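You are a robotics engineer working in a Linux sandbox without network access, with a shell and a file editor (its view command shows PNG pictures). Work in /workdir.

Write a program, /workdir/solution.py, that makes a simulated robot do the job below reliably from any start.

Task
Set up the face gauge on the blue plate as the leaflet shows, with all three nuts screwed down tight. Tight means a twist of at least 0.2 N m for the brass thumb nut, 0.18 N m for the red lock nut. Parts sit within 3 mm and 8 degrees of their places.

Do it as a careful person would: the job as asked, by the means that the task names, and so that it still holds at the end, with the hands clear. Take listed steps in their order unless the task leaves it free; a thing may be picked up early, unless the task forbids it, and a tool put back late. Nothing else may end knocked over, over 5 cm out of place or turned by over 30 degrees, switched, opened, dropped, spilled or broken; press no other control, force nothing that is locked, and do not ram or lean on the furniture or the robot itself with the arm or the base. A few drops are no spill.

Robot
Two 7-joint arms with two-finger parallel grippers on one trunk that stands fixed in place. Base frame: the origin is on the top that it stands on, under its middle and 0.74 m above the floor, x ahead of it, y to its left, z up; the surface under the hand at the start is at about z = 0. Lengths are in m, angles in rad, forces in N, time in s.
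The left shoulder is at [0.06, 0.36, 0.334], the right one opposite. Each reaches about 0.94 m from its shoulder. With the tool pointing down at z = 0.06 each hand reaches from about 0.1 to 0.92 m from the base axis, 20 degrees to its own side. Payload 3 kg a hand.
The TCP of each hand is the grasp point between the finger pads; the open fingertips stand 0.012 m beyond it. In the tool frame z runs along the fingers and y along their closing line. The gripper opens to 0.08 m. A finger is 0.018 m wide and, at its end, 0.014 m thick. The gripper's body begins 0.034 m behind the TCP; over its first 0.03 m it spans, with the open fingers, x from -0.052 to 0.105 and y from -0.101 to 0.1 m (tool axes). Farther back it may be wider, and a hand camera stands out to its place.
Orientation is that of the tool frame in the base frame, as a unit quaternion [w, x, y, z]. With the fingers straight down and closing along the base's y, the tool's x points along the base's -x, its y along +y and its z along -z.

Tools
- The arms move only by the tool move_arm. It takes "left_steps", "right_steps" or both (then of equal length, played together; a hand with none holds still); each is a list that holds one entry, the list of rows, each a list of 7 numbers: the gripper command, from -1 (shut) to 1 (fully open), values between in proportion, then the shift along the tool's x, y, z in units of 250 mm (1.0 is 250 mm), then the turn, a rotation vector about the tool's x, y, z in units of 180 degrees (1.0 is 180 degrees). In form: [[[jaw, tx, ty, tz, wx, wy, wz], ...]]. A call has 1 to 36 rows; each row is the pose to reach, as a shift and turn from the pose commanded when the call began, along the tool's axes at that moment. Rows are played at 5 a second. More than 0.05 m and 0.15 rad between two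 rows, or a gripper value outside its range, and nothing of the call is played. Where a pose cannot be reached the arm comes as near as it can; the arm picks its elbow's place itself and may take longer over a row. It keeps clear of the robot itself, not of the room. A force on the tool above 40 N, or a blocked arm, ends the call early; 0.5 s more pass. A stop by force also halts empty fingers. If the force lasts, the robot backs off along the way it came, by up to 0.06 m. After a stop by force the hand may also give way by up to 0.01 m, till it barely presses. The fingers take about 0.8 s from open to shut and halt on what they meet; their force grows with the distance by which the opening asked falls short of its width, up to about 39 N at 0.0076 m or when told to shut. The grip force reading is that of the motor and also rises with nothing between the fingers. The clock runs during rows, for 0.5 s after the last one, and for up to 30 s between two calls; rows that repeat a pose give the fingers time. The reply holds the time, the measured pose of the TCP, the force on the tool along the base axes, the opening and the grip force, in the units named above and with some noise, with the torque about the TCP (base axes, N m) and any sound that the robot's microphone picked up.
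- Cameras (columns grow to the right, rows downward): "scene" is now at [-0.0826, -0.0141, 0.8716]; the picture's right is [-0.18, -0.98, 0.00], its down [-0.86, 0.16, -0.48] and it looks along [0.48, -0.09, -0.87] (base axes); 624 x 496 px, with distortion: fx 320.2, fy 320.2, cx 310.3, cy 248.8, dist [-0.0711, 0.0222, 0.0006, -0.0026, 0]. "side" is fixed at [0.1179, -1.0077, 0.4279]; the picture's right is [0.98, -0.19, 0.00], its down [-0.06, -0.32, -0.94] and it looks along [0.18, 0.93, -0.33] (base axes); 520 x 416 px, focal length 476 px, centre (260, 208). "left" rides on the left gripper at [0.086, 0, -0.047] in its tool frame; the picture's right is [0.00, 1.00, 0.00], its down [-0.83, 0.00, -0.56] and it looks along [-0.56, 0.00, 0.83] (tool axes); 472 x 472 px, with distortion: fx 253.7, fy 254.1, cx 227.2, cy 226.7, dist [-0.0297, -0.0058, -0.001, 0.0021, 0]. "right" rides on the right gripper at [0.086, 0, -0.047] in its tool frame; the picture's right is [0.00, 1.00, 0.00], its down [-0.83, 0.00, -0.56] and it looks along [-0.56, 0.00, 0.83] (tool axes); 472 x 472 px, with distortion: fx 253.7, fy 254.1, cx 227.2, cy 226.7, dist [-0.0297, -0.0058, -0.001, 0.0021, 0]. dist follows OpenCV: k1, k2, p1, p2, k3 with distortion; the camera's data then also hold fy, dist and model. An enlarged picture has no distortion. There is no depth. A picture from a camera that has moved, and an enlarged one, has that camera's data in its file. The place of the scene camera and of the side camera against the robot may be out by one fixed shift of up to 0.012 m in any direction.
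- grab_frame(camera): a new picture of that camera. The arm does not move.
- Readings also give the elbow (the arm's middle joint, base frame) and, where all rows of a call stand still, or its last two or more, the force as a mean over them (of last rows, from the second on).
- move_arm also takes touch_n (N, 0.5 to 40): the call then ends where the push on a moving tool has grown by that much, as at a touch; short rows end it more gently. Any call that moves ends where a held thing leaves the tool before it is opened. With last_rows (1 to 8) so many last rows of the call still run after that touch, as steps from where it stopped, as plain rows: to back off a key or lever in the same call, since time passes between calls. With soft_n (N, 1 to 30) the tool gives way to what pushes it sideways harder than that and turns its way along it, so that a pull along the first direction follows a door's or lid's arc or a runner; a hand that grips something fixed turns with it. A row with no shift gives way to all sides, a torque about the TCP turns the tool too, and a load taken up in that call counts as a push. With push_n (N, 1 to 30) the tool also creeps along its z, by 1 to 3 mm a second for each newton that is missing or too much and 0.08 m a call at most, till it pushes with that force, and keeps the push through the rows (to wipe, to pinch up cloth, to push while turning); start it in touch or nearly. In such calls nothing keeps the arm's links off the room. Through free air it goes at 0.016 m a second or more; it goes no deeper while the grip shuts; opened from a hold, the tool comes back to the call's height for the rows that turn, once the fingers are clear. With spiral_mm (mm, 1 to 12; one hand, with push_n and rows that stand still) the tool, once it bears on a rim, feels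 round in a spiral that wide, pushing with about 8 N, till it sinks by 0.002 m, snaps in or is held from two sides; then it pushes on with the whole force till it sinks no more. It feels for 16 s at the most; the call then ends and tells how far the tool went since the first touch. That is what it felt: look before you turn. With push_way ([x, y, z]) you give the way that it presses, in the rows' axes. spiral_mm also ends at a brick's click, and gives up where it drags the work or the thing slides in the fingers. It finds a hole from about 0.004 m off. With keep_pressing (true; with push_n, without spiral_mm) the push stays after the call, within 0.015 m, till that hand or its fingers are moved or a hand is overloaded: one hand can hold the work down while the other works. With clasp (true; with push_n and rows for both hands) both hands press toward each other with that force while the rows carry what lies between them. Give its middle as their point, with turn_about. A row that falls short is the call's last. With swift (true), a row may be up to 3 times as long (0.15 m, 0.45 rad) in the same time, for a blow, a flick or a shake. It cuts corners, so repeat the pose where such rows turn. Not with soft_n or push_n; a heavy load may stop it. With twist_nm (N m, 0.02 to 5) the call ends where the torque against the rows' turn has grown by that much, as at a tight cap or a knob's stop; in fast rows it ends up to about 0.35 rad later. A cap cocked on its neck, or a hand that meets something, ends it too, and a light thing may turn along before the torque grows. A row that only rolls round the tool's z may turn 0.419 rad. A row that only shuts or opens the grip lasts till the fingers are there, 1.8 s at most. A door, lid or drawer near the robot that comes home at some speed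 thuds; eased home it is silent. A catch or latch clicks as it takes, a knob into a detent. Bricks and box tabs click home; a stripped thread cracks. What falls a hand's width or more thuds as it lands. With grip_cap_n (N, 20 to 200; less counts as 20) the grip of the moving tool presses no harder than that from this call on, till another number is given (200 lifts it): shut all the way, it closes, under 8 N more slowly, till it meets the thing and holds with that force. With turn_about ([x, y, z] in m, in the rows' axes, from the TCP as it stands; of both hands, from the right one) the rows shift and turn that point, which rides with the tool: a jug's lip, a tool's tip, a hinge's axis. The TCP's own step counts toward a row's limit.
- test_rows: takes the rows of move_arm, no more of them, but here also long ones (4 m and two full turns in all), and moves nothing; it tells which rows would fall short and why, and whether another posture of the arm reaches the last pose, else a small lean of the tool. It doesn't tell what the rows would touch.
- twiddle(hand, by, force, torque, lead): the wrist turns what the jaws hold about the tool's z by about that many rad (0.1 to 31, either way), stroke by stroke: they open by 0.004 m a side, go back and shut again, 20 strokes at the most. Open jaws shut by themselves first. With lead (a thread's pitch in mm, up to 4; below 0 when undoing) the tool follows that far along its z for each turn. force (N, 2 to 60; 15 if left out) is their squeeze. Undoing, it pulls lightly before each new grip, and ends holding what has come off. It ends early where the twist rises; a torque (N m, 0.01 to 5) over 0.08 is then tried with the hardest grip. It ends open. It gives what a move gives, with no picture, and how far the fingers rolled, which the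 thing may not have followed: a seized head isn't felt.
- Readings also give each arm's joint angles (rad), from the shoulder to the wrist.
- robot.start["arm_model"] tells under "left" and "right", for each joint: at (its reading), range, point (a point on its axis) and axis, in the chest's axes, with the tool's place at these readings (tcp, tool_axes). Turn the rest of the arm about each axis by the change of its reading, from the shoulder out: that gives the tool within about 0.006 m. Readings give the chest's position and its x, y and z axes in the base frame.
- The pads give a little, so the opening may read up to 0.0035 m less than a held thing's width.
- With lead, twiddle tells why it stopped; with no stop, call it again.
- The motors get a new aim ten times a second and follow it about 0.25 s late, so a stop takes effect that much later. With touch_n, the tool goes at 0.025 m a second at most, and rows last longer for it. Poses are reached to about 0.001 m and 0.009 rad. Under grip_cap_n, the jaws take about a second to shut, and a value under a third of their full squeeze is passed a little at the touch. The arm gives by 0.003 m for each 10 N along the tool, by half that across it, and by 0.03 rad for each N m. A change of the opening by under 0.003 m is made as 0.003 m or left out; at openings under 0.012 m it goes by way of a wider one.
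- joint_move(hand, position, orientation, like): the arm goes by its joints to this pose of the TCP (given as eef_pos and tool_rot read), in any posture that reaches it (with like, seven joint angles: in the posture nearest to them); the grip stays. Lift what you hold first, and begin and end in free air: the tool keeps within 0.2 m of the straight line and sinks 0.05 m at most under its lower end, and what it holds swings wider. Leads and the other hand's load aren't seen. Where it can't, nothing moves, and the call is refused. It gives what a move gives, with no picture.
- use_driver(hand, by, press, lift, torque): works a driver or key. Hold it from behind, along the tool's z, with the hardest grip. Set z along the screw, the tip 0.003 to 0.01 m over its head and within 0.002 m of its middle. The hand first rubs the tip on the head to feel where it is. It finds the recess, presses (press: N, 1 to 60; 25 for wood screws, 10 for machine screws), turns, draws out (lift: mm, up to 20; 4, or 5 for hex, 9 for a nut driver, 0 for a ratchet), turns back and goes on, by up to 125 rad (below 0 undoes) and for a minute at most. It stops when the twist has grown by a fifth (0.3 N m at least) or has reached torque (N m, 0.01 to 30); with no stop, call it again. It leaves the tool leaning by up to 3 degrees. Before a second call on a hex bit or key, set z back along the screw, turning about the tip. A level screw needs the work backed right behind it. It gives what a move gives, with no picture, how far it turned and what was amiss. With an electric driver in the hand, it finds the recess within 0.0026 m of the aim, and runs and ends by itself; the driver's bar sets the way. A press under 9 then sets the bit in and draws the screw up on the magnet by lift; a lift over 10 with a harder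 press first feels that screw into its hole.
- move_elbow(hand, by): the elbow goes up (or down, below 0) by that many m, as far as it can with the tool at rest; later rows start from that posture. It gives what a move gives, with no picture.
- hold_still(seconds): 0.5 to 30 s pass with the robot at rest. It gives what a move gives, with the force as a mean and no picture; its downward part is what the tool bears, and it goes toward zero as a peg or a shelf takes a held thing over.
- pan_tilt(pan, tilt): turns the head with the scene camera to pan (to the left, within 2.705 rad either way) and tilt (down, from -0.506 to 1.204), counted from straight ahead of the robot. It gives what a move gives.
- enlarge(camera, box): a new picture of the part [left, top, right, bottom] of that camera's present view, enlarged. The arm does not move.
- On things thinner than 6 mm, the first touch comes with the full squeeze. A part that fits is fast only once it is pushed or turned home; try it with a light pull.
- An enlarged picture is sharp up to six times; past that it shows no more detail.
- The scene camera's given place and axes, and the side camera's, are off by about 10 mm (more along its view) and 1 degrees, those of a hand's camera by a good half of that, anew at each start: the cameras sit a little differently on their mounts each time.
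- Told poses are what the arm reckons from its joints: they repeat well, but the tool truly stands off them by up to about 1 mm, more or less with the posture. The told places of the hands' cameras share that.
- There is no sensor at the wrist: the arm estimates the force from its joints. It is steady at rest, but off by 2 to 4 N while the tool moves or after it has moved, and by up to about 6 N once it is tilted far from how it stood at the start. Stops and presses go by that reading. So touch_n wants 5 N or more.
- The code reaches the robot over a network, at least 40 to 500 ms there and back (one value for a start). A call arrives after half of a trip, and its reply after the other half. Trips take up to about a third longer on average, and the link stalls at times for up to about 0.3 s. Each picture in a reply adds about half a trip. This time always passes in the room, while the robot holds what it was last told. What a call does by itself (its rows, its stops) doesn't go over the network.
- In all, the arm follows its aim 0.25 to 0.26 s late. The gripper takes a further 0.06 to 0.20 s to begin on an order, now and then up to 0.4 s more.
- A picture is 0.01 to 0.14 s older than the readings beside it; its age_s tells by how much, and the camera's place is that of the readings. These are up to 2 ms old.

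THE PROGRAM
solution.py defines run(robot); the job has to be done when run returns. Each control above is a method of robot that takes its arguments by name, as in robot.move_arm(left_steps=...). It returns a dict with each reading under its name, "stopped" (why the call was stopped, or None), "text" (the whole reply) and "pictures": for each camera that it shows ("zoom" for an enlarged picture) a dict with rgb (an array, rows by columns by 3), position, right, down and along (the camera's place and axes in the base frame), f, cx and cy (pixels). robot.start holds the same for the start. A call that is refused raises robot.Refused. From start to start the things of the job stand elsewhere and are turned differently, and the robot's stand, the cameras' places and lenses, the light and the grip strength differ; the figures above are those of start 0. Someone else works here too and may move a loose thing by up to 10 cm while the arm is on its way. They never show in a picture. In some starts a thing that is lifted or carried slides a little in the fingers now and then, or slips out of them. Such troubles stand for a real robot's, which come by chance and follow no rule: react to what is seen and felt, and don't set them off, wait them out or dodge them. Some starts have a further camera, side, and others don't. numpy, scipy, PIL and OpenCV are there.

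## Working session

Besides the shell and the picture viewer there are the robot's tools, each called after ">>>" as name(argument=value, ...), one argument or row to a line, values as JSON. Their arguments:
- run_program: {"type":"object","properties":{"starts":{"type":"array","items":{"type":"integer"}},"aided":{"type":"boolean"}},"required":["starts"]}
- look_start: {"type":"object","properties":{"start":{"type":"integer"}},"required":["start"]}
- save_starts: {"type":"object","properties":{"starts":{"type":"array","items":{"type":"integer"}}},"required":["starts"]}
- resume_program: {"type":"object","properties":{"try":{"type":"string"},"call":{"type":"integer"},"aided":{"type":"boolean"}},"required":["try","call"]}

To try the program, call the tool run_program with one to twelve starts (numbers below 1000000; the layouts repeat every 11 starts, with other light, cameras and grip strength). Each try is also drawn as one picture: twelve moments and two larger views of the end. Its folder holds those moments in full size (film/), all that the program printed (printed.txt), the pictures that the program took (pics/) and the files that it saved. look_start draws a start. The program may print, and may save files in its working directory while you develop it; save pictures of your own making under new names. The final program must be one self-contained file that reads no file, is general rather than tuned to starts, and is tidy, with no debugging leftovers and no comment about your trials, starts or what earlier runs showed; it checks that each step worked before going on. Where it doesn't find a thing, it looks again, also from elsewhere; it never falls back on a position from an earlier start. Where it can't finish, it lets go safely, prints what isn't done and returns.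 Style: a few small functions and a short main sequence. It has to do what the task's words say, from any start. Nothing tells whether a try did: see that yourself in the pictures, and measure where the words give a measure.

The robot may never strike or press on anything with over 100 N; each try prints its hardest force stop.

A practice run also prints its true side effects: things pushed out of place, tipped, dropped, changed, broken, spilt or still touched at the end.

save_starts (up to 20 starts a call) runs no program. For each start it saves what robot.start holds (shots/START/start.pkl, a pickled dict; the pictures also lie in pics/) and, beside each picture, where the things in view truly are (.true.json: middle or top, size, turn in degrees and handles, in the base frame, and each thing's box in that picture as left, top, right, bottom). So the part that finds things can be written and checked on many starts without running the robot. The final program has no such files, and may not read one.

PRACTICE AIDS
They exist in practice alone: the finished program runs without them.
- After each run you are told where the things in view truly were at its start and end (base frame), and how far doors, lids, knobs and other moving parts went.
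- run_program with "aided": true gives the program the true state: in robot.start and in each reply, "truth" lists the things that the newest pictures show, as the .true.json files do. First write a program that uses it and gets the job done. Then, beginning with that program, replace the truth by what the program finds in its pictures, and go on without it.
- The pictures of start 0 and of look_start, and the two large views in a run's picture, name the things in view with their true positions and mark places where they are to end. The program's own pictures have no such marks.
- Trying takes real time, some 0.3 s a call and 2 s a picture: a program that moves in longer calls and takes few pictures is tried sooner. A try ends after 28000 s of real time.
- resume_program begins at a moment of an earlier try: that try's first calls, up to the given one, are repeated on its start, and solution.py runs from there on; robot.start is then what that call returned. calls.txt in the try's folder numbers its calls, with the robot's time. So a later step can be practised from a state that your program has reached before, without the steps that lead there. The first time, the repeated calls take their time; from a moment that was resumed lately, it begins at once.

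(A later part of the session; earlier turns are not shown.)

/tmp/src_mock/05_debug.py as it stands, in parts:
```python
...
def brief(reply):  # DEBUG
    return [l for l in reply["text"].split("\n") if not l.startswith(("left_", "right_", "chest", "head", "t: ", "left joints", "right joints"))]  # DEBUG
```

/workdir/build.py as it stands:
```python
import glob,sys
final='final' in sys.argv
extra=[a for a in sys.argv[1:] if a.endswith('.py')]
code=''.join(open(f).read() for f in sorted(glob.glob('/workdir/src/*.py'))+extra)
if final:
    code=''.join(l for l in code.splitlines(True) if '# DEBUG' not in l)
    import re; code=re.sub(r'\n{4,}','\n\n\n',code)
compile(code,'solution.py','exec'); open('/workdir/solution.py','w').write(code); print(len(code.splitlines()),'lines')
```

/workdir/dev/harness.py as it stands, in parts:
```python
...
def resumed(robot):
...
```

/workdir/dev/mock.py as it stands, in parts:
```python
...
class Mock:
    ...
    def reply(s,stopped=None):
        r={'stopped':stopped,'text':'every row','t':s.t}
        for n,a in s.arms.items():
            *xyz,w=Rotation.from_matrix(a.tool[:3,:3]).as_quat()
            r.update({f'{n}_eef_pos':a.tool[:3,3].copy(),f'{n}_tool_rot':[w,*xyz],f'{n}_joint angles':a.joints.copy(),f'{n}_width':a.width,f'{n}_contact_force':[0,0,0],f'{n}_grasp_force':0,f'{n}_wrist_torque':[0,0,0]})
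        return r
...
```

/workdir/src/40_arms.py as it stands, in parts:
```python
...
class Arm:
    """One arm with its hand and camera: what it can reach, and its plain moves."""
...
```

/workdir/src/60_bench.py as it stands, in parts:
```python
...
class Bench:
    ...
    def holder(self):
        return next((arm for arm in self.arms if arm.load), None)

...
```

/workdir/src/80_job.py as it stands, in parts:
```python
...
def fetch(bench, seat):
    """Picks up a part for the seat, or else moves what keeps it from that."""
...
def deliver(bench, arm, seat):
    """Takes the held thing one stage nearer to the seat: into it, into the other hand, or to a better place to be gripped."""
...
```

```bash
cd /workdir && sed -n 225,292p runs/035_start5012/log.txt | cut -c1-260; grep -n "WHY" runs/035_start5012/log.txt | head; tail -c 600 runs/035_start5012/log.txt
```

```text
[2014|183] plate 77 0.8104 [-0.13, 0.07, 0.07, -0.0, -0.08, 0.01]
[2017|183] seated 78 0.8358 [0.04, 0.27, -0.09, -0.15, 0.12, 0.02] t 1199.4
[2017|183] STATE brass nut 539
[2018|184] direct 2.0106
[2018|184] hold column [0.265, 0.2549, 0.0557] right tcp [-0.0, 0.0, 55.5] z [0.0, 0.0, -1.0] x [-1.0, 0.0, -0.0] w 20 c 1.0 0.8557 0.008
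[2044|189] inspect 79 column [0.72, 0.75, 0.31, 0.29, 0.78, 0.74] [0.2, -0.8, 2.0] [0.0, 0.02, 1.0]
[2058|189] in None [-0.3, -0.08, 0.05, -0.09, 0.07, 0.31]
[2060|189] closed right 19.8 of 19.6 34.8 [0.4, 0.4, 1.9]
[2065|189] deliver 0.0841 tcp [-0.1, 0.3, 55.6] z [-0.0, 0.0, -1.0] x [-1.0, -0.0, 0.0] w 20 c 0.0
[2078|189] plate 80 0.8436 [0.24, 0.13, -0.04, -0.03, 0.0, -0.06]
[2082|190] in hand 81 column 0.6102 1 [-0.15, 0.09, 0.74, 0.09, -0.48, 0.27]
[2097|190] lowered True [0.05, 0.05, 1.86] [1.4, 1.2, -0.4]
[2133|190] spiral None [1.51, -0.09, 1.46] [-6.1, -4.0, 4.2]
[2142|190] plate 82 0.8101 [0.05, -0.03, 0.26, -0.01, -0.06, -0.07]
[2145|190] seated 83 0.7558 [0.07, -0.02, 0.72, 0.58, -0.18, 0.16] t 1273.5
[2145|190] STATE column 577
[2154|199] direct 7.8904
[2154|199] hold dial [0.345, 0.1571, 0.0151] right tcp [-57.4, 10.2, 45.4] z [-0.0, -0.71, -0.71] x [-0.0, -0.7, 0.7] w 16 c 2.6 2.657 0.008
[2175|202] inspect 84 dial [0.68, 0.69, 0.68, 0.69, 0.68, 0.69, 0.67, 0.69, 0.56, 0.31, 0.29, 0.17, 0.3, 0.69, 0.69, 0.72, 0.68] [0.8, 0.7, 0.7] [-0.0, 0.98, 0.2]
[2191|203] in None [0.09, -0.26, -0.16, 0.29, -0.06, -0.24]
[2193|203] closed right 15.8 of 15.75 34.4 [1.3, 1.4, 1.6]
[2197|203] deliver 2.9025 tcp [-57.5, 10.0, 45.4] z [0.0, -0.7, -0.71] x [-0.0, -0.7, 0.7] w 16 c 0.0
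[2215|203] plate 85 0.755 [0.01, 0.01, 0.06, -0.0, -0.02, -0.02]
[2218|203] column 86 0.0046 [0.0, 0.0, 0.0, 0.0, 0.0, 0.0] tip 0.0 [0.0, 0.0, 0.0]
[2222|204] in hand 87 dial 0.3255 36 [-10.28, -0.02, -1.16, -0.23, -13.74, 0.11]
[2222|204] deliver 9.8439 tcp [-57.7, 13.9, 49.8] z [0.01, -0.85, -0.52] x [-0.0, -0.5, 0.9] w 16 c 0.0
[2239|205] plate 88 0.6528 [0.09, 0.07, 0.04, 0.0, -0.03, -0.01]
[2242|205] column 89 0.0 [0.0, 0.0, 0.0, 0.0, 0.0, 0.0] tip 0.0 [0.0, 0.0, 0.0]
[2246|205] in hand 90 dial 0.3409 36 [-4.8, 0.05, 5.04, 0.17, 2.96, -0.03]
[2246|205] deliver 4.2231 tcp [-57.5, 12.9, 57.4] z [0.0, -0.82, -0.57] x [-0.0, -0.6, 0.8] w 16 c 0.0
[2259|206] plate 91 0.6442 [0.08, -0.22, 0.14, 0.01, -0.01, 0.01]
[2262|206] column 92 0.0 [0.0, 0.0, 0.0, 0.0, 0.0, 0.0] tip 0.0 [0.0, 0.0, 0.0]
[2266|206] in hand 93 dial 0.3165 36 [2.23, 0.03, -2.21, -0.03, -0.82, -0.01]
[2271|207] in hand 94 dial 0.335 36 [1.34, -0.0, -0.43, -0.14, 2.6, 0.04]
[2282|208] right jump short None [0.4, -0.2, 0.2, -0.2, -0.1, -0.1] [0.25, 0.05, 0.17, 2.26, 0.03, 1.49, -1.93] [0.08, 0.05, 0.33, 2.26, 0.02, 1.5, -1.92] []
[2297|208] lowered True [2.52, -0.62, 14.91] [-1.3, 0.6, 4.2]
[2302|208] direct 7.1236
[2302|208] hold dial [0.4, -0.33, 0.0151] right tcp [-57.4, 4.2, 39.4] z [-0.0, -0.71, -0.71] x [-0.0, -0.7, 0.7] w 16 c 2.2 2.0051 0.008
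[2309|210] inspect 95 dial [0.7, 0.84, 0.84, 0.79, 0.83] [8.7, -1.9, 0.1] [-0.0, 0.98, 0.22]
[2309|210] direct 7.0517
[2321|210] in None [0.26, -0.14, -0.14, -0.04, 0.42, -0.12]
[2322|210] closed right 16.0 of 15.75 35.1 [1.4, -0.1, 1.9]
[2326|211] deliver 2.9211 tcp [-57.4, 4.0, 39.7] z [-0.0, -0.7, -0.71] x [-0.0, -0.7, 0.7] w 16 c 0.0
[2344|211] plate 96 0.8027 [0.08, 0.18, 0.08, 0.03, 0.01, -0.07]
[2347|211] column 97 0.7338 [0.03, -0.1, 0.0, -0.15, 0.17, 0.43] tip 0.0 [0.26, 0.1, 0.0]
[2350|211] in hand 98 dial 0.7657 1 [0.74, 0.1, -0.32, -0.05, 0.27, 0.07]
[2361|211] lowered False [-0.11, -0.01, 0.1] [-0.5, -0.8, 2.7]
[2368|211] plate 99 0.7852 [-0.24, 0.09, 0.05, -0.0, -0.0, -0.01]
[2370|211] column 100 0.5249 [-0.05, -0.03, -0.01, -0.04, -0.13, -0.35] tip 0.5136 [-0.32, 0.1, -0.0]
[2373|212] seated 101 0.7842 [-0.33, 0.14, 1.56, 0.38, 0.2, 0.02] t 1401.5
[2373|212] STATE dial 664
[2379|218] direct 4.7262
[2379|218] hold red nut [0.3575, -0.1718, 0.0075] left tcp [-0.0, 0.0, 16.5] z [0.0, 0.0, -1.0] x [-1.0, 0.0, -0.0] w 25 c 1.5 0.1756 0.008
[2403|220] inspect 102 red nut [0.84, 0.84, 0.46, 0.34, 0.34, 0.37, 0.35, 0.35, 0.36, 0.83] [0.2, 0.1, 0.0] [-0.0, 0.0, 1.0]
[2414|220] in None [-0.95, -0.4, 0.4, -0.1, 0.06, -0.24]
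[2416|220] closed left 24.0 of 25.2 34.8 [-2.2, -0.8, 2.6]
[2423|223] deliver 3.8263 tcp [-0.1, -1.0, 16.9] z [0.0, 0.0, -1.0] x [-1.0, 0.0, -0.0] w 25 c 0.0
[2438|223] plate 103 0.7581 [0.01, 0.01, -0.01, 0.06, -0.0, -0.04]
[2441|223] column 104 0.6141 [-0.05, -0.02, -0.03, -0.3, -0.08, 0.15] tip 0.526 [-0.15, 0.42, -0.02]
[2444|223] in hand 105 red nut 0.7718 1 [0.6, -0.59, -0.34, -0.4, 0.15, -0.02]
[2454|223] lowered True [0.26, 0.12, 6.16] [-1.9, 0.5, 2.1]
[2566|223] twiddle [0.3223, 0.0405, 0.1125] [-1.2, -0.5, 1.9] -3.238 0.038 ['stops so far: 1, the hardest at 45 N', 'fingers rolled: 19.373', 'strokes: 7']
[2655|224] twiddle [0.3219, 0.0397, 0.1123] [-2.9, 0.5, 0.2] -3.19 0.0377 ['stops so far: 1, the hardest at 45 N', 'fingers rolled: 15.708', 'strokes: 6']
[2691|224] twiddle [0.3226, 0.0402, 0.1108] [-1.9, -1.8, 1.2] -2.159 0.0377 ['stops so far: 1, the hardest at 45 N', 'fingers rolled: 3.002', 'strokes: 3', 'stopped: the twist at the wrist rose to the torque asked for']
[2696|224] nip from -1.585 [-0.17, -0.24, -0.02] 35.1 [('str', -91.0), ('str', 90.0), ('squ', -90.0), ('bra', 43.0), ('bra', -127.0), ('red', -47.0)]
[2702|224] nip to -1.866 [-0.09, -0.34, -0.07] ['stops so far: 1, the hardest at 45 N', 'stopped in row 7 (left hand): the torque grew by the amount asked; the commanded pose is now the measured one'] [('str', -91.0), ('str', 90.0), ('squ', -92.0), ('bra', 43.
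[2707|224] plate 106 0.8047 [-0.21, -0.21, -0.48, 0.02, 0.06, -0.03]
[2709|224] column 107 0.7647 [-0.03, 0.05, -0.0, -0.08, -0.13, -1.19] tip 0.2545 [-0.66, -0.89, -0.0]
nip to -1.866 [-0.09, -0.34, -0.07] ['stops so far: 1, the hardest at 45 N', 'stopped in row 7 (left hand): the torque grew by the amount asked; the commanded pose is now the measured one'] [('str', -91.0), ('str', 90.0), ('squ', -92.0), ('bra', 43.0), ('bra', -127.0), ('red', -57.0)]
[2707|224] plate 106 0.8047 [-0.21, -0.21, -0.48, 0.02, 0.06, -0.03]
[2709|224] column 107 0.7647 [-0.03, 0.05, -0.0, -0.08, -0.13, -1.19] tip 0.2545 [-0.66, -0.89, -0.0]
[2711|224] seated 108 0.8204 [-0.32, -0.15, 0.04, 0.12, -0.34, -0.15] t 1619.4
[2711|224] STATE red nut 715
[2711|224] DONE
[2717|225] MEM 386
```

```bash
cd /workdir && cat dev/show.py | head -30; python dev/show.py runs/035_start5012 84 85 86 87 88 89 90 93 95 96 97 98 2>&1 | tail -3; sed -n '577,640p' runs/035_start5012/calls.txt | tr '\n' ';'
```

```text
# python dev/show.py RUN START N [N...] -> /tmp/s.png
exec(open('/workdir/dev/tools.py').read()); load_src()
run,start=int(sys.argv[1]),int(sys.argv[2]); d=glob.glob(f'/workdir/runs/{run:03d}_start{start}')[0]
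ims=[]
for n in sys.argv[3:]:
    v=load_view(f'{d}/view_{int(n):03d}.pkl'); im=v.rgb.copy()
    if len(sys.argv)>4 and im.shape[1]>700: im=cv2.resize(im,None,fx=472/im.shape[0],fy=472/im.shape[0],interpolation=cv2.INTER_AREA)
    cv2.putText(im,n,(5,20),0,0.7,(255,255,0),2); ims.append(im)
sheet(ims,'/tmp/s.png',min(3,len(ims)))
    run,start=int(sys.argv[1]),int(sys.argv[2]); d=glob.glob(f'/workdir/runs/{run:03d}_start{start}')[0]
              ~~~^^^^^^^^^^^^^
ValueError: invalid literal for int() with base 10: 'runs/035_start5012'
577 1273.6 s enlarge;578 1286.7 s joint_move;579 1287.9 s move_arm;580 1289.0 s hold_still;581 1289.1 s enlarge;582 1293.2 s test_rows;583 1295.8 s move_arm;584 1296.8 s move_arm;585 1297.8 s move_arm;586 1298.8 s move_arm;587 1299.8 s move_arm;588 1302.2 s move_arm;589 1303.4 s move_arm;590 1304.6 s move_arm;591 1305.9 s move_arm;592 1311.2 s joint_move;593 1314.0 s move_arm;594 1315.1 s hold_still;595 1315.2 s enlarge;596 1316.4 s hold_still;597 1316.5 s enlarge;598 1317.7 s hold_still;599 1317.8 s enlarge;600 1320.5 s joint_move;601 1322.7 s joint_move;602 1325.6 s move_arm;603 1326.7 s hold_still;604 1326.8 s enlarge;605 1328.0 s hold_still;606 1328.1 s enlarge;607 1329.3 s hold_still;608 1329.4 s enlarge;609 1331.9 s joint_move;610 1334.8 s move_arm;611 1335.9 s hold_still;612 1336.0 s enlarge;613 1337.2 s hold_still;614 1337.3 s enlarge;615 1338.5 s hold_still;616 1338.6 s enlarge;617 1340.3 s hold_still;618 1340.4 s enlarge;619 1345.7 s joint_move;620 1347.8 s joint_move;621 1349.0 s move_arm;622 1350.0 s move_arm;623 1351.0 s move_arm;624 1352.0 s move_arm;625 1353.0 s move_arm;626 1353.9 s move_arm;627 1355.5 s move_arm;628 1356.7 s move_arm;629 1357.9 s move_arm;630 1359.2 s joint_move;631 1360.2 s move_arm;632 1361.3 s hold_still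;633 1361.4 s enlarge;634 1363.5 s test_rows;635 1366.2 s move_arm;636 1367.2 s move_arm;637 1368.2 s move_arm;638 1369.2 s move_arm;639 1370.2 s move_arm;640 1372.8 s move_arm;
```

```bash
cd /workdir && python dev/show.py 35 5012 84 85 86 87 88 89 90 93 95 96 97 98 2>&1 | tail -3
```

```text
(no output)
```

View /tmp/s.png

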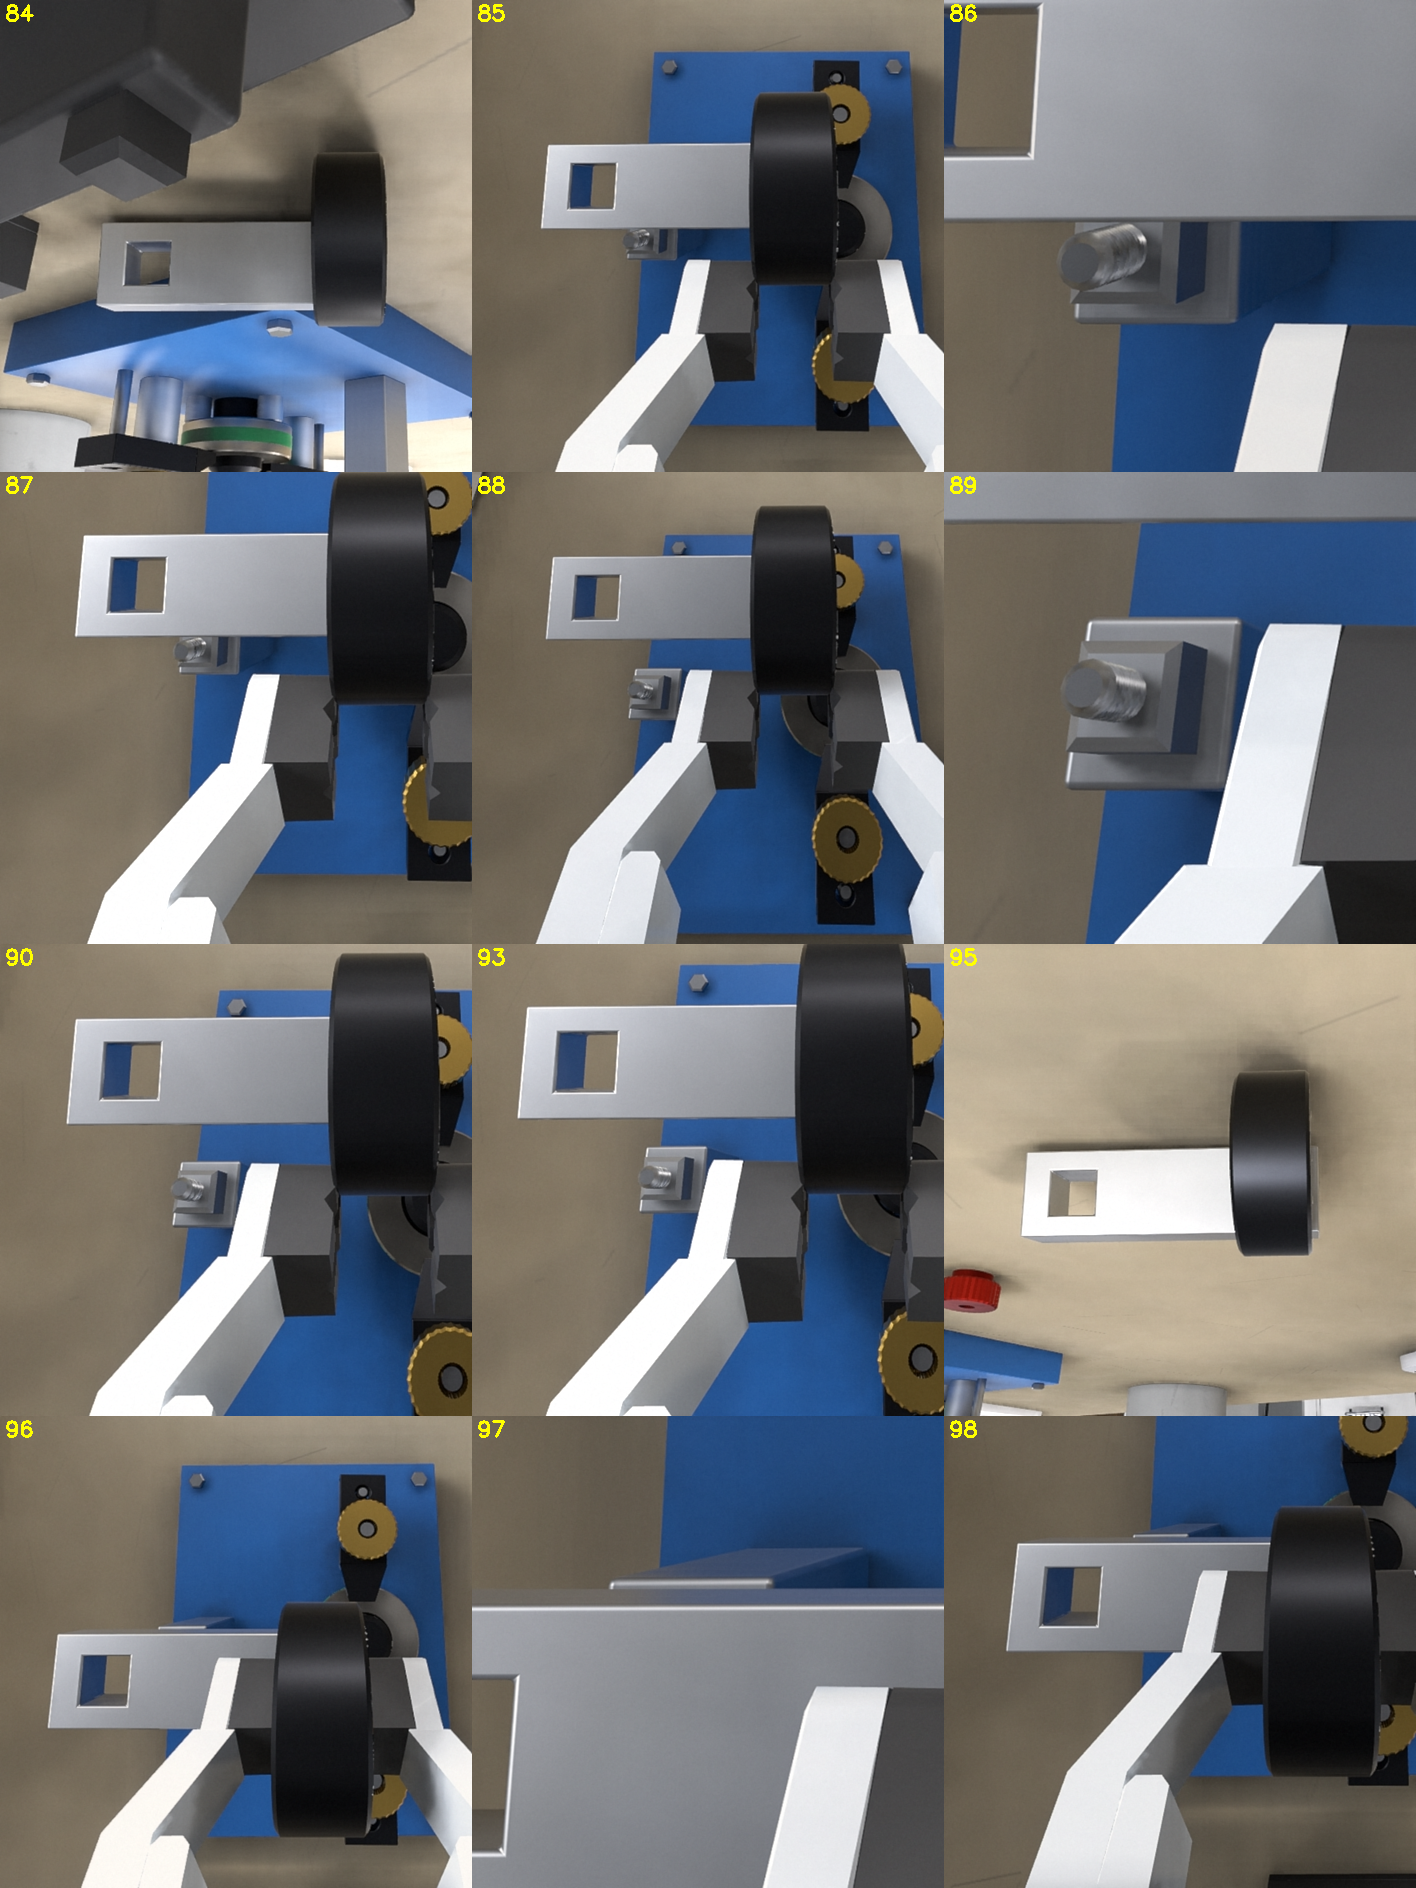

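```bash
cd /workdir && ls dev | tr '\n' ' '; grep -l "STATE *=" -r dev/*.py dev/*.sh 2>/dev/null | head; cat dev/mkstate.py dev/resume.sh 2>/dev/null | head -20
```

```text
all11.sh bak base0.py cal8.pkl collect.py collect2.py ed.py exp1.py exp10.py exp11.py exp12.py exp2.py exp3.py exp4.py exp5.py exp6.py exp7.py exp8.py exp9.py harness.py kin0.py lay_0.pkl lay_1.pkl lay_10.pkl lay_2.pkl lay_3.pkl lay_4.pkl lay_5.pkl lay_6.pkl lay_7.pkl lay_8.pkl lay_9.pkl layouts.pkl lint.py mklayouts.py mkstate.py mock.py pics.py plate_fit.pkl sheet.py show.py src_bak_018 state.py t1.py t10.py t11.py t12.py t13.py t14.py t15.py t16.py t17.py t18.py t19.py t2.py t20.py t21.py t22.py t23.py t24.py t25.py t26.py t27.py t28.py t29.py t3.py t30.py t31.py t32.py t4.py t40.py t41.py t42.py t43.py t44.py t45.py t46.py t5.py t50.py t51.py t52.py t53.py t54.py t55.py t56.py t57.py t58.py t59.py t6.py t60.py t61.py t62.py t63.py t64.py t65.py t66.py t67.py t68.py t69.py t7.py t70.py t71.py t72.py t73.py t74.py t75.py t76.py t8.py t9.py tools.py truth.py truth_data.py dev/mkstate.py
dev/state.py
dev/t32.py
# python dev/mkstate.py RUNDIR CALL -> dev/state.py
import sys,pickle,base64
s=pickle.load(open(f'runs/{sys.argv[1]}/state_{sys.argv[2]}.pkl','rb'))
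if 'start' not in s:
    st=pickle.load(open('shots/0/start.pkl','rb')); s['start']={k:st[k] for k in ('arm_model','chest position')}; s['calls']=int(sys.argv[2])
    s['lens']={a:{k:st['pictures'][a][k] for k in ('f','cx','cy')} for a in ('left','right')}
open('dev/state.py','w').write('\nSTATE = %r\n'%base64.b64encode(pickle.dumps(s)).decode())
```

```bash
cd /workdir && cat src/55_grips.py src/65_seats.py | grep -v "# DEBUG"
```

```text
# ---------------------------------------------------------------- grips

Grip = collections.namedtuple("Grip", "tool width cost")
# Where a kind may be pinched, in mm: a frame whose y is the closing line, the width there, the x and z ranges
# of the faces that the pads meet, and the x and z values at which the pads may be set on them.
ACROSS, ENDWISE = np.eye(4), turn(math.pi / 2 * X)
PINCHES = {
    "button": [(ACROSS, 12.06, (0, 0), (0, 11.2), [0], [-5, 6, 8, 10]), (ACROSS, 7.9, (0, 0), (-10.7, 0), [0], [-9.5, -5.5]),
               (ENDWISE, 24, (-1.8, 1.8), (-1.8, 1.8), [0], [0])],
    "pilot": [(ACROSS, 24.46, (0, 0), (0, 31.4), [0], [1, 8, 16, 22, 28]),
              (shift(z=9.25 * MM) @ ENDWISE, 49.3, (-2, 2), (-2, 2), [0], [0])],
    "ring": [(ACROSS, 52.1, (0, 0), (0.7, 14.5), [0], [6.5, 9]),
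             (shift(z=7.6 * MM) @ ENDWISE, 15.25, (-8, 8), (14.5, 24), [0], [19])],
    "sleeve": [(ACROSS, 18.04, (0, 0), (0, 27.4), [0], [3, 10, 16, 19, 23]),
               (shift(z=13.65 * MM) @ ENDWISE, 27.3, (-2, 2), (-2, 2), [0], [0])],
    "brass nut": [(ACROSS, 26.2, (0, 0), (4.7, 14.2), [0], [6, 9, 10, 12]),
                  (shift(z=7.5 * MM) @ ENDWISE, 15, (-6, 6), (-6, 6), [0], [0, 4])],
    "red nut": [(ACROSS, 25.2, (0, 0), (4.7, 14.2), [0], [6, 9, 10, 12]),
                (shift(z=7.5 * MM) @ ENDWISE, 15, (-6, 6), (-6, 6), [0], [0, 4])],
    "clamp": [(ACROSS, 21.7, (-28.8, 14.3), (0, 11), [-20, -8, 4, 12], [5, 6, 9]),
              (shift(z=5.5 * MM) @ ENDWISE, 11, (-28.8, 14.3), (-10.8, 10.8), [-22, 6], [0]),
              (shift(x=1.05 * MM) @ turn(math.pi / 2 * Z), 59.7, (-5.9, 5.9), (0, 4.3), [0], [6])],
    "column": [(ACROSS, 19.6, (-9.8, 9.8), (0, 58.2), [0], [10, 29, 48, 52])],
    "dial": [(pose(DIAL_HEAD) @ turn(math.pi / 2 * Z), 15.75, (-14, 14), (-14, 14), [-6, 0, 6], [0, 6]),
             (ACROSS, 23.4, (-67, 13.9), (0, 13.9), [-35, -22, -10], [4, 7])]}


@functools.cache
def grips(kind):
    """The ways to hold a kind, as tool poses in its frame, with a cost that is low for a firm hold."""
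    found = []
    for frame, width, xs, zs, at_x, at_z in PINCHES[kind.name]:
        face = apply(frame, block(np.linspace(*xs, 1 + 20 * (xs[0] < xs[1])), [0], np.linspace(*zs, 41)))
        depths = (7.5, 2) if kind.name in ("pilot", "sleeve", "dial") else (7.5,)
        flips = (0, math.pi) if kind.order == 1 else (0,)
        asides = (0, -4, 4, -6, 6) if kind.name == "button" else (0, -4, 4)
        pitches = [0] if kind.order == ROUND and abs(frame[2, 1]) > 0.9 else [*range(-165, 181, 15), -23, 23]
        for x, z, pitch, flip, aside, depth in itertools.product(at_x, at_z, pitches, flips, asides, depths):
            G = frame @ shift(x * MM, 0, z * MM) @ turn(pitch * DEG * Y) @ DOWN @ turn(flip * Z) @ shift(aside * MM, 0, -depth * MM)
            held = apply(inverse(G), face)
            held = held[(np.abs(held[:, 0]) < 8.5 * MM) & (np.abs(held[:, 2] - 2.5 * MM) < 9 * MM)]
            spread = math.sqrt(held.var(0).sum()) if len(held) else 0
            if spread > 0.9 * MM and box_distance(apply(inverse(G), kind.shape.cloud), hand_boxes((width + 7) * MM)[2:]).min() > 3 * MM:
                if box_distance(apply(inverse(G), kind.shape.cloud), hand_boxes((width + 0.6) * MM)[:2]).min() > 0:
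                    lever = np.linalg.norm(apply(G, held.mean(0)) - kind.shape.middle)
                    found.append(Grip(G, width * MM, 4 * MM / spread + (held[:, 0].mean() / (4 * MM)) ** 2 + (lever / 0.03) ** 2))
    return sorted(found, key=lambda grip: grip.cost)


def symmetries(kind):
    return np.array([turn(2 * math.pi * i / kind.order * Z) for i in range(kind.order)])


Hold = collections.namedtuple("Hold", "cost arm grip tool joints play station", defaults=[None] * 4)
LOOK_BACK, SET_BACK, LIFT, TWIDDLE_PLAY = 0.08, 0.028, 0.07, 12 * MM


def way_up(thing, covers):
    """The shifts that lift a thing: straight up, or slanting away from what hangs over it or stands close by."""
    ways = [np.vstack([0 * Z, 0.02 * Z + np.outer(np.linspace(0, LIFT - 0.01, 5), unit(Z + slant))])
            for slant in (0 * Z, *circle(400, 0, sides=8), *circle(900, 0, sides=8))]
    guards = [(GUARDED[FOOT] if shape is FOOT else shape, T) for shape, T in covers if shape in GUARDED]

    def room(T):
        apart = min(shape.distance(apply(inverse(place) @ T, [thing.shape.middle]))[0] for shape, place in guards)
        return min(0.012, clearance(thing.shape, T, covers)) + 0.1 * min(0.115, apart)

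    return max(ways, key=lambda way: min(room(pose(step) @ thing.pose) for step in way[2:]))


class Station:
    """A place where a part is to be taken or left, in any of some poses, and the holds that work there."""

    def __init__(self, bench, thing, poses, depth=0.0, taking=False, turning=False, costs=0.0):
        self.thing, self.poses, self.taking, self.turning, self.costs = thing, np.array(poses), taking, turning, costs
        self.covers, self.spot = bench.solids(thing), apply(poses[0], thing.shape.middle)
        self.rise = way_up(thing, self.covers) if taking else np.outer(np.linspace(0, depth + LIFT, 6), Z)
        self.obstacles = {arm: bench.room(arm, self.spot, thing) for arm in bench.arms}
        self.barred, self.reaches, self.fits = bench.barred, {}, {}

    def way(self, T, empty):
        """Tool poses on the way to or from T, the farthest first: along the fingers when empty, else upward; both with the slant."""
        if empty:
            return [shift(*share * self.rise[-1, :2]) @ T @ shift(z=-back)
                    for back, share in ((LOOK_BACK, 1), (0.05, 0.42), (SET_BACK, 0), (0.015, 0), (0, 0))]
        return [pose(step) @ T for step in self.rise[::-1]]

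    def tilts(self, grip):
        """For each pose, the cost of the tool's lean; infinite where the hand would be in the table."""
        tools = self.poses @ grip.tool
        lowest = (tools[:, 2, :3] @ hand_corners(grip.width).T).min(1) + tools[:, 2, 3]
        leans, off_axis = np.arccos(np.clip(-tools[:, 2, 2], -1, 1)), np.square(grip.tool[:2, 3] / (2.5 * MM)).sum()
        costs = self.costs + np.square(leans / 0.5) + self.turning * off_axis
        return np.where((lowest > 0.6 * MM) & (leans < (0.1 if self.turning else 1.6)), costs, np.inf)

    def squeeze(self, T, width):
        """The cost of the narrow gaps round a hand at T and on its way, and how much wider the jaws may open."""
        key = (T.tobytes(), width)
        if key not in self.fits:
            options = [(self.narrowness(T, width, TWIDDLE_PLAY if self.turning else 8 * MM), 8 * MM)]
            if options[0][0] > 1 and not self.turning:
                options.append((self.narrowness(T, width, 4.5 * MM) + 1, 4.5 * MM))
            self.fits[key] = min(options)
        return self.fits[key]

    def narrowness(self, T, width, play):
        boxes = hand_boxes(width + play)
        boxes[0, 0, 1], boxes[1, 1, 1] = width / 2, -width / 2
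        wanted, least = (np.where(np.arange(len(boxes)) < 2, *pair) * MM for pair in ((3, 9), (0.8, 2)))
        poses = self.way(T, self.taking)[::-1] + (self.way(T, not self.taking)[:-1] if T[2, 2] > -0.99 or self.rise[-1, :2].any() else [])
        poses += [T @ turn(a * DEG * Z) for a in range(15, 360, 15) if self.turning]
        gaps, obstacles = wanted, next(iter(self.obstacles.values()))
        for place in poses:
            gaps = np.minimum(gaps, obstacles.box_gaps(place, boxes))
            if (gaps < least).any():
                return np.inf
        shortfall = np.square(1 - gaps / wanted)
        return 4 * shortfall[:2].max() + 6 * shortfall[2:].max()

    def reach(self, arm, T):
        """Cost and first posture of an arm's way to T, or None; poses that are much the same share one answer."""
        key = (arm, tuple((T[:3, 3] / 0.015).round()), tuple((T[:3, :3] / 0.05).round().ravel()))
        if key not in self.reaches:
            way = self.way(T, self.taking)
            found = self.obstacles[arm].posture(arm, way[0], way[2], T)
            if found:
                cost, joints = found
                cost += 0.04 * np.square(joints - arm.joints).sum() + self.turning * joints[6] ** 2
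                cost += 1.5 * sum(arm is hold.arm and gap(T, hold.tool)[0] < 0.05 for hold in self.barred)
                if T[2, 2] > -0.99:
                    cost += 5 * (not self.obstacles[arm].posture(arm, self.way(T, not self.taking)[0], T, near=joints))
                if self.taking:
                    points = apply(self.thing.pose, self.thing.shape.cloud[::5])
                    cost += 4 * (1 - unhidden(points, (way[0] @ LENS)[:3, 3], self.covers).mean())
                found = cost, joints
            self.reaches[key] = found
        return self.reaches[key]

    def hold(self, arm, grip, limit=np.inf):
        """The best hold with this arm and grip, or None if none costs less than the limit."""
        best, tilts = None, self.tilts(grip)
        for i in np.argsort(tilts):
            if tilts[i] >= limit:
                break
            T = self.poses[i] @ grip.tool
            if any(arm is hold.arm and np.less(gap(T, hold.tool), (0.01, 0.35)).all() for hold in self.barred):
                continue
            narrow, play = self.squeeze(T, grip.width)
            found = self.reach(arm, T) if tilts[i] + narrow < limit else None
            if found and tilts[i] + narrow + found[0] < limit:
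                limit = tilts[i] + narrow + found[0]
                best = Hold(limit, arm, grip, T, found[1], play, self)
        return best


# ---------------------------------------------------------------- choosing holds

# A search ends once no grip that is left could be better than the best so far by more than this.
GOOD_ENOUGH, TOO_COSTLY = 3.0, 40.0


def ranked(kind, *stations):
    """The grips that the table allows at all these stations, each with the least that it can cost, the best first."""
    options = [(grip.cost + sum(station.tilts(grip).min() for station in stations), grip) for grip in grips(kind)]
    return sorted((option for option in options if option[0] < TOO_COSTLY), key=lambda option: option[0])


def one_handed(arms, kind, *stations, limit=TOO_COSTLY):
    """Cost and first hold of the best grip that works at each of the stations in turn, or None."""
    best = None
    for least, grip in ranked(kind, *stations):
        if least + GOOD_ENOUGH > limit:
            break
        for arm in arms:
            cost, holds = least, []
            for station in stations:
                cost -= station.tilts(grip).min()
                holds.append(station.hold(arm, grip, limit - cost))
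                if holds[-1] is None:
                    break
                cost += holds[-1].cost
            else:
                limit, best = cost, (cost, holds[0])
    return best


@functools.lru_cache(maxsize=64)
def hand_frame(width):
    """Points on the edges of a hand that closes on that width, and its boxes drawn out along its way back."""
    boxes = hand_boxes(width + 5 * MM)
    boxes[0, 0, 1], boxes[1, 1, 1] = width / 2, -width / 2
    points = [along(a, b, 4 * MM if i < 6 else 0.01) for i, corners in enumerate(box_corners(boxes))
              for a, b in itertools.combinations(corners, 2) if (a != b).sum() == 1]
    corners = box_corners(boxes).reshape(-1, 3)
    boxes[:, 0, 2] -= LOOK_BACK
    return np.vstack([corners] + points), boxes


def crowding(first, second):
    """The cost of how close two hands come that hold the same part, on their ways in and out."""
    shortfall = 0.0
    for one, other in ((first, second), (second, first)):
        points, boxes = apply(inverse(other.tool) @ one.tool, hand_frame(one.width)[0]), hand_frame(other.width)[1]
        if box_distance(points[:16], boxes[:2]).min() < 0.9 * MM:
            return np.inf
        gaps = box_distance(points, boxes)
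        if gaps[:6].min() < 0.9 * MM or gaps[6:].min() < 4 * MM:
            return np.inf
        shortfall = max(shortfall, 1 - gaps[:6].min() / (3 * MM), 1 - gaps[6:].min() / (15 * MM))
    return 5 * shortfall ** 2


def takeovers(kind, grip):
    """A grip as it may be set on the part from each of its like sides."""
    return [grip._replace(tool=S @ grip.tool) for S in symmetries(kind)[::max(1, kind.order // 4)]]


def two_handed(bench, kind, gives, holds_for, target, limit=TOO_COSTLY):
    """Cost, first hold and second grip of the best way to the target with a hand-over, or None.

    gives are ranked grips for the first hand; holds_for gives the holds that one of them allows."""
    takes, best = ranked(kind, target), None
    first, second = functools.cache(lambda i: holds_for(gives[i][1])), functools.cache(lambda arm, j: target.hold(arm, takes[j][1]))
    sums = np.add.outer([least for least, _ in gives], [least for least, _ in takes])
    for i, j in zip(*np.unravel_index(np.argsort(sums, None)[:30000], sums.shape)):
        if sums[i, j] + 2 * GOOD_ENOUGH > limit:
            break
        give = gives[i][1]
        options = [(crowding(give, take), take) for take in takeovers(kind, takes[j][1]) if give.tool[:3, 2] @ take.tool[:3, 2] < 0.3]
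        crowded, take = min(options, key=lambda option: option[0], default=(np.inf, None))
        for hold in first(i) if sums[i, j] + crowded + GOOD_ENOUGH < limit else ():
            leave = second(bench.other(hold.arm), j)
            if leave and give.cost + hold.cost + crowded + take.cost + leave.cost < limit:
                limit = give.cost + hold.cost + crowded + take.cost + leave.cost
                best = limit, hold, take
    return best


def meetings(bench, giver, give, take):
    """Where two hands can meet over the bench: (cost, the part's pose, the giver's posture), the best first."""
    taker, found = bench.other(giver), []
    room = Obstacles(bench.solids())
    across = swing(give.tool[:3, 2] - take.tool[:3, 2], -giver.side * Y)
    for roll, yaw, slope in itertools.product(range(0, 360, 30), (0, -35, 35), (0, -35, 35)):
        R = turn(yaw * DEG * Z) @ turn(slope * DEG * X) @ turn(roll * DEG * Y) @ across
        if max((R @ grip.tool)[2, 2] for grip in (give, take)) > 0.3:
            continue
        for place in ((0.3, 0, 0.22), (0.38, 0, 0.32)):
            T = pose(place) @ R @ pose(-give.tool[:3, 3])
            ways = [(arm, [T @ grip.tool @ shift(z=-LOOK_BACK), T @ grip.tool]) for arm, grip in ((giver, give), (taker, take))]
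            postures = [room.posture(arm, *way[::-1] if arm is giver else way) for arm, way in ways]
            if all(postures) and min(room.box_gaps(tool, hand_boxes(0.04)).min() for _, way in ways for tool in way) > 0.025:
                found.append((postures[0][0] + postures[1][0] + 10 * place[2], T, postures[0][1]))
    return sorted(found, key=lambda meeting: meeting[0])


# ---------------------------------------------------------------- the leaflet

class Seat:
    """Where a part belongs: on the plate or on the column (mm), how deep it goes in, and for a nut its thread and twist."""

    def __init__(self, name, x, y, z, depth, yaw=0, on_column=False, lead=0.0, twist=0.0):
        self.kind, self.place = KINDS[name], shift(x * MM, y * MM, z * MM) @ turn(yaw * DEG * Z)
        self.depth, self.on_column, self.lead, self.twist = depth * MM, on_column, lead, twist
        self.thing, self.slack = None, False

    def pose(self, plate, column):
        return (KINDS["column"].nearest(column, plate) if self.on_column else plate) @ self.place

    def fill(self, thing, T):
        self.thing, thing.seated, thing.pose = thing, True, T


def leaflet_steps():
    """The seats of each step of the leaflet, in its order."""
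    return [[Seat("button", *hole, 0, 12) for hole in BUTTON_HOLES],
            [Seat("pilot", 0, 0, 0, 15.4)],
            [Seat("ring", 0, 0, 12, 22)],
            [Seat("sleeve", *stud, 0, 51.4) for stud in STUDS],
            [Seat("clamp", *stud, 27.4, 24, yaw=-90 * np.sign(stud[1])) for stud in STUDS],
            [Seat("brass nut", *stud, 38.4, 13, lead=1.25, twist=0.2) for stud in STUDS],
            [Seat("column", *SOCKET, 0, 17)],
            [Seat("dial", 0, 0, 58.2, 26.2, on_column=True)],
            [Seat("red nut", 0, 0, 72.1, 12.3, on_column=True, lead=1.0, twist=0.18)]]


def seat_pose(bench, seat):
    column = next((thing.pose for thing in bench.things if thing.shape is COLUMN), None)
    return seat.pose(bench.plate, column)


def seat_station(bench, thing, seat, above=0.0):
    poses = shift(z=above) @ seat_pose(bench, seat) @ symmetries(thing.kind)
    return Station(bench, thing, poses, seat.depth, turning=seat.lead > 0)


def own_station(bench, thing):
    """Where a thing lies; one that is round and upright is taken as lined up with whatever stands nearest to it."""
    if thing.kind.order == ROUND and abs(thing.pose[2, 2]) > 0.99:
        _, beside = min(bench.solids(thing), key=lambda solid: solid[0].distance(apply(inverse(solid[1]), [thing.middle()]))[0])
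        thing.pose = thing.pose @ turn(np.sign(thing.pose[2, 2]) * (heading(beside) - heading(thing.pose)) * Z)
    return Station(bench, thing, thing.pose @ symmetries(thing.kind), taking=True)


def same_hold(bench, thing, hold):
    """A hold set right for where the thing really lies, with the hand turned no more than need be; or None."""
    station = own_station(bench, thing)
    station.costs = np.array([gap(T @ hold.grip.tool, hold.tool)[1] for T in station.poses])
    return station.hold(hold.arm, hold.grip, hold.cost + 2)


def spare_spots(bench, thing, arm, near):
    """A few free spots on the table in an arm's reach, the best first: roomy, and a little way from a point."""
    spots = block(range(190, 461, 30), range(-420, 421, 30), [0])
    own, other = (np.linalg.norm(spots - each.foot[:3, 3], axis=1) for each in (arm, bench.other(arm)))
    room = cKDTree(Obstacles(bench.solids()).points[:, :2]).query(spots[:, :2])[0] - thing.shape.radius
    costs = np.abs(np.linalg.norm((spots - near)[:, :2], axis=1) - 0.06) - 10 * np.minimum(room, 0.09)
    usable, chosen = (np.minimum(own, other) > 0.27) & (own < 0.72) & (room > 5 * MM), []
    for spot in spots[usable][np.argsort(costs[usable])]:
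        if all(np.linalg.norm(spot - earlier) > 0.08 for earlier in chosen):
            chosen.append(spot)
    return chosen[:4]


def spare_station(bench, thing, spot):
    """A spot on the table, with all the ways in which a thing may be laid there."""
    rests = [shift(z=0.5 * MM) @ thing.kind.lying(up, 0) @ S for up in thing.kind.rests
             for S in symmetries(thing.kind)[:1 if abs(up[2]) > 0.99 else None]]
    options = [(T, 0) for T in rests] + [(shift(z=2 * MM) @ T, 4) for T in rests if thing.in_hand is not None]
    if thing.in_hand is not None:
        # As a last resort it is let go just over the table, however it hangs from the fingers.
        reach = max(apply(thing.in_hand, thing.shape.corners)[:, 2].max(), 0.012)
        options.append((shift(z=reach + 2 * MM) @ DOWN @ thing.in_hand, 20))
    options = [(turn(yaw * DEG * Z) @ T, cost) for T, cost in options for yaw in range(0, 360, 30)]
    poses = [shift(*(spot - apply(T, thing.shape.middle))[:2]) @ T for T, _ in options]
    return Station(bench, thing, poses, costs=np.array([cost for _, cost in options]))


def plan_pick(bench, thing, seat):
    """The hold with which to pick up a thing so that it can go to its seat, by a hand-over if need be; or None."""
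    source, target = own_station(bench, thing), seat_station(bench, thing, seat)
    best = one_handed(bench.arms, thing.kind, source, target)
    if not best or best[0] > 14:
        best = two_handed(bench, thing.kind, ranked(thing.kind, source),
                          lambda grip: [hold for hold in (source.hold(arm, grip) for arm in bench.arms) if hold], target,
                          best[0] - 2 if best else TOO_COSTLY) or best


def plan_shift(bench, thing):
    """The hold with which to pick up a thing so that it can be laid on a free spot; or None."""
    source, best = own_station(bench, thing), None
    for arm in bench.arms:
        for spot in spare_spots(bench, thing, arm, thing.middle())[:2]:
            best = one_handed([arm], thing.kind, source, spare_station(bench, thing, spot), limit=best[0] if best else TOO_COSTLY) or best


def ways_out(bench, thing):
    """The level shifts that take a thing out into the open without touching anything, the best first."""
    cloud, room = apply(thing.pose, thing.shape.cloud), Obstacles(bench.solids(thing))
    points = room.points[room.points[:, 2] > cloud[:, 2].min() + 2 * MM]
    solid, flat, guard = cKDTree(points), cKDTree(points[:, :2]), room.clouds[1][0]
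    least = min(solid.query(cloud)[0].min(), 4 * MM) - MM
    ways = [np.outer(np.linspace(0, 1, 6), end) for length in (45, 25) for end in circle(length, 0, sides=16)]
    ways = [way for way in ways if solid.query(cloud + way[:, None])[0].min() > least]
    return sorted(ways, key=lambda way: -min(flat.query((cloud + way[-1])[:, :2])[0].min(), 0.05) - min(guard.query(cloud + way[-1])[0].min(), 0.1))


def presses(thing):
    """The ways to set an edge of the shut fingertips on top of a thing, as grips of no width, the best first."""
    cloud = apply(thing.pose, thing.shape.cloud)
    top = cloud[cloud[:, 2] > cloud[:, 2].max() - 1.5 * MM]
    middle, found = top.mean(0), []
    points = thin_out(np.vstack([middle, middle + 0.7 * (top[(top @ circle(1, 0, sides=8).T).argmax(0)] - middle)]), 6 * MM)
    for point, yaw, pitch, aside in itertools.product(points, range(0, 360, 15), (15, -15, 30, -30, 45, 60), (0, -1, 1)):
        R = turn(yaw * DEG * Z) @ DOWN @ turn(pitch * DEG * Y)
        T = pose(point - apply(R, np.array([-9 * np.sign(pitch), 10 * aside, 12]) * MM)) @ R
        found.append(Grip(inverse(thing.pose) @ T, 0.0, abs(aside) + np.linalg.norm(point - middle) / 0.02 + abs(pitch) / 60))
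    return sorted(found, key=lambda grip: grip.cost)


def plan_draw(bench, thing):
    """The hold with which the fingertips can drag a thing out into the open; or None."""
    options = presses(thing)
    for way in ways_out(bench, thing)[:6:2]:
        station, best = Station(bench, thing, [thing.pose], taking=True), None
        station.rise = way
        for grip, arm in itertools.product(options, bench.arms):
            limit = (best.cost + best.grip.cost if best else TOO_COSTLY) - grip.cost
            if limit < GOOD_ENOUGH:
                break
            best = station.hold(arm, grip, limit) or best
        if best:
            return best
    return None
```

```bash
cd /workdir && python dev/mkstate.py 035_start5012 577 && cat > dev/exp13.py <<'EOF'

def run(robot):
    import traceback
    bench, steps = resumed(robot); LAST['bench'] = bench
    _read = Arm.read
    def read(self, reply):
        log("  reply", bench.robot.calls, self.name, reply.get("stopped"), reply[f"{self.name}_eef_pos"], reply[f"{self.name}_contact_force"], reply[f"{self.name}_wrist_torque"], reply[f"{self.name}_width"], [l for l in brief(reply) if "stops" in l or "sound" in l or "hear" in l])
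        if 587 <= bench.robot.calls <= 593:
            r = robot.enlarge(camera=self.name, box=[100, 150, 380, 430])
            log("    truth", [(x["name"], x.get("middle"), x.get("yaw")) for x in r.get("truth", []) if "dial" in x["name"]])
        return _read(self, reply)
    Arm.read = read
    try:
        seat = steps[7][0]
        fetch(bench, seat)
        deliver(bench, bench.holder(), seat)
    except Exception:
        log("FAILED", traceback.format_exc())
    raise RuntimeError("experiment ends here")
EOF
python build.py dev/harness.py dev/state.py dev/exp13.py
```

```text
2376 lines
```

>>> resume_program(
  try="035_start5012",
  call=577,
  aided=true,
)

```text
start 5012: the program crashed; ended at 1310 s after 38 calls; force stops 0; side effects: none; picture: runs/036_start5012/film.png
truly, at the start (base frame, m): rest button middle [0.119, 0.032, 0.012], turned 35.0 degrees; rest button middle [0.377, 0.331, 0.012], turned -175.0 degrees; rest button middle [0.446, 0.054, 0.012], turned 112.0 degrees; centring pilot middle [0.079, 0.195, 0.025], turned 142.0 degrees; green-banded ring middle [-0.024, -0.18, 0.008], turned 2.0 degrees; riser sleeve middle [0.391, 0.037, 0.014], turned 166.0 degrees; strap clamp middle [0.251, -0.235, 0.006], turned -118.0 degrees; riser sleeve middle [0.302, -0.093, 0.014], turned 108.0 degrees; strap clamp middle [0.159, -0.164, 0.006], turned 119.0 degrees; square column middle [0.265, 0.255, 0.056], turned -90.0 degrees; dial gauge middle [0.345, 0.157, 0.015], turned 59.0 degrees; brass thumb nut middle [0.356, -0.119, 0.008], turned 31.0 degrees; brass thumb nut middle [0.309, -0.232, 0.008], turned -139.0 degrees; red lock nut middle [0.357, -0.172, 0.008], turned -57.0 degrees; leaflet middle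 [0.583, 0.01, 0.133], turned -90.0 degrees; dial stand middle [0.375, 0.24, 0.025], turned -90.0 degrees
truly, at the end (base frame, m): rest button middle [0.265, 0.04, 0.022], turned 54.0 degrees; rest button middle [0.235, 0.023, 0.022], turned 132.0 degrees; rest button middle [0.235, 0.057, 0.022], turned -22.0 degrees; centring pilot middle [0.245, 0.04, 0.032], turned 111.0 degrees; green-banded ring middle [0.245, 0.04, 0.042], turned -132.0 degrees; riser sleeve middle [0.245, 0.091, 0.036], turned -179.0 degrees; strap clamp middle [0.245, -0.009, 0.055], turned -90.0 degrees; riser sleeve middle [0.245, -0.01, 0.036], turned 124.0 degrees; strap clamp middle [0.245, 0.09, 0.055], turned 90.0 degrees; square column middle [0.322, 0.04, 0.056], turned -90.0 degrees; dial gauge middle [0.295, 0.04, 0.096], turned -90.0 degrees; brass thumb nut middle [0.245, 0.09, 0.068], turned 40.0 degrees; brass thumb nut middle [0.245, -0.01, 0.068], turned -126.0 degrees; red lock nut middle [0.357, -0.172, 0.008], turned -57.0 degrees; pin rack middle [0.24, 0.27, 0.011], turned -90.0 degrees; dial stand middle [0.375, 0.24, 0.025], turned -90.0 degrees
Traceback (most recent call last):
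  File "solution.py", line 2376, in run
    raise RuntimeError("experiment ends here")
RuntimeError: experiment ends here
```

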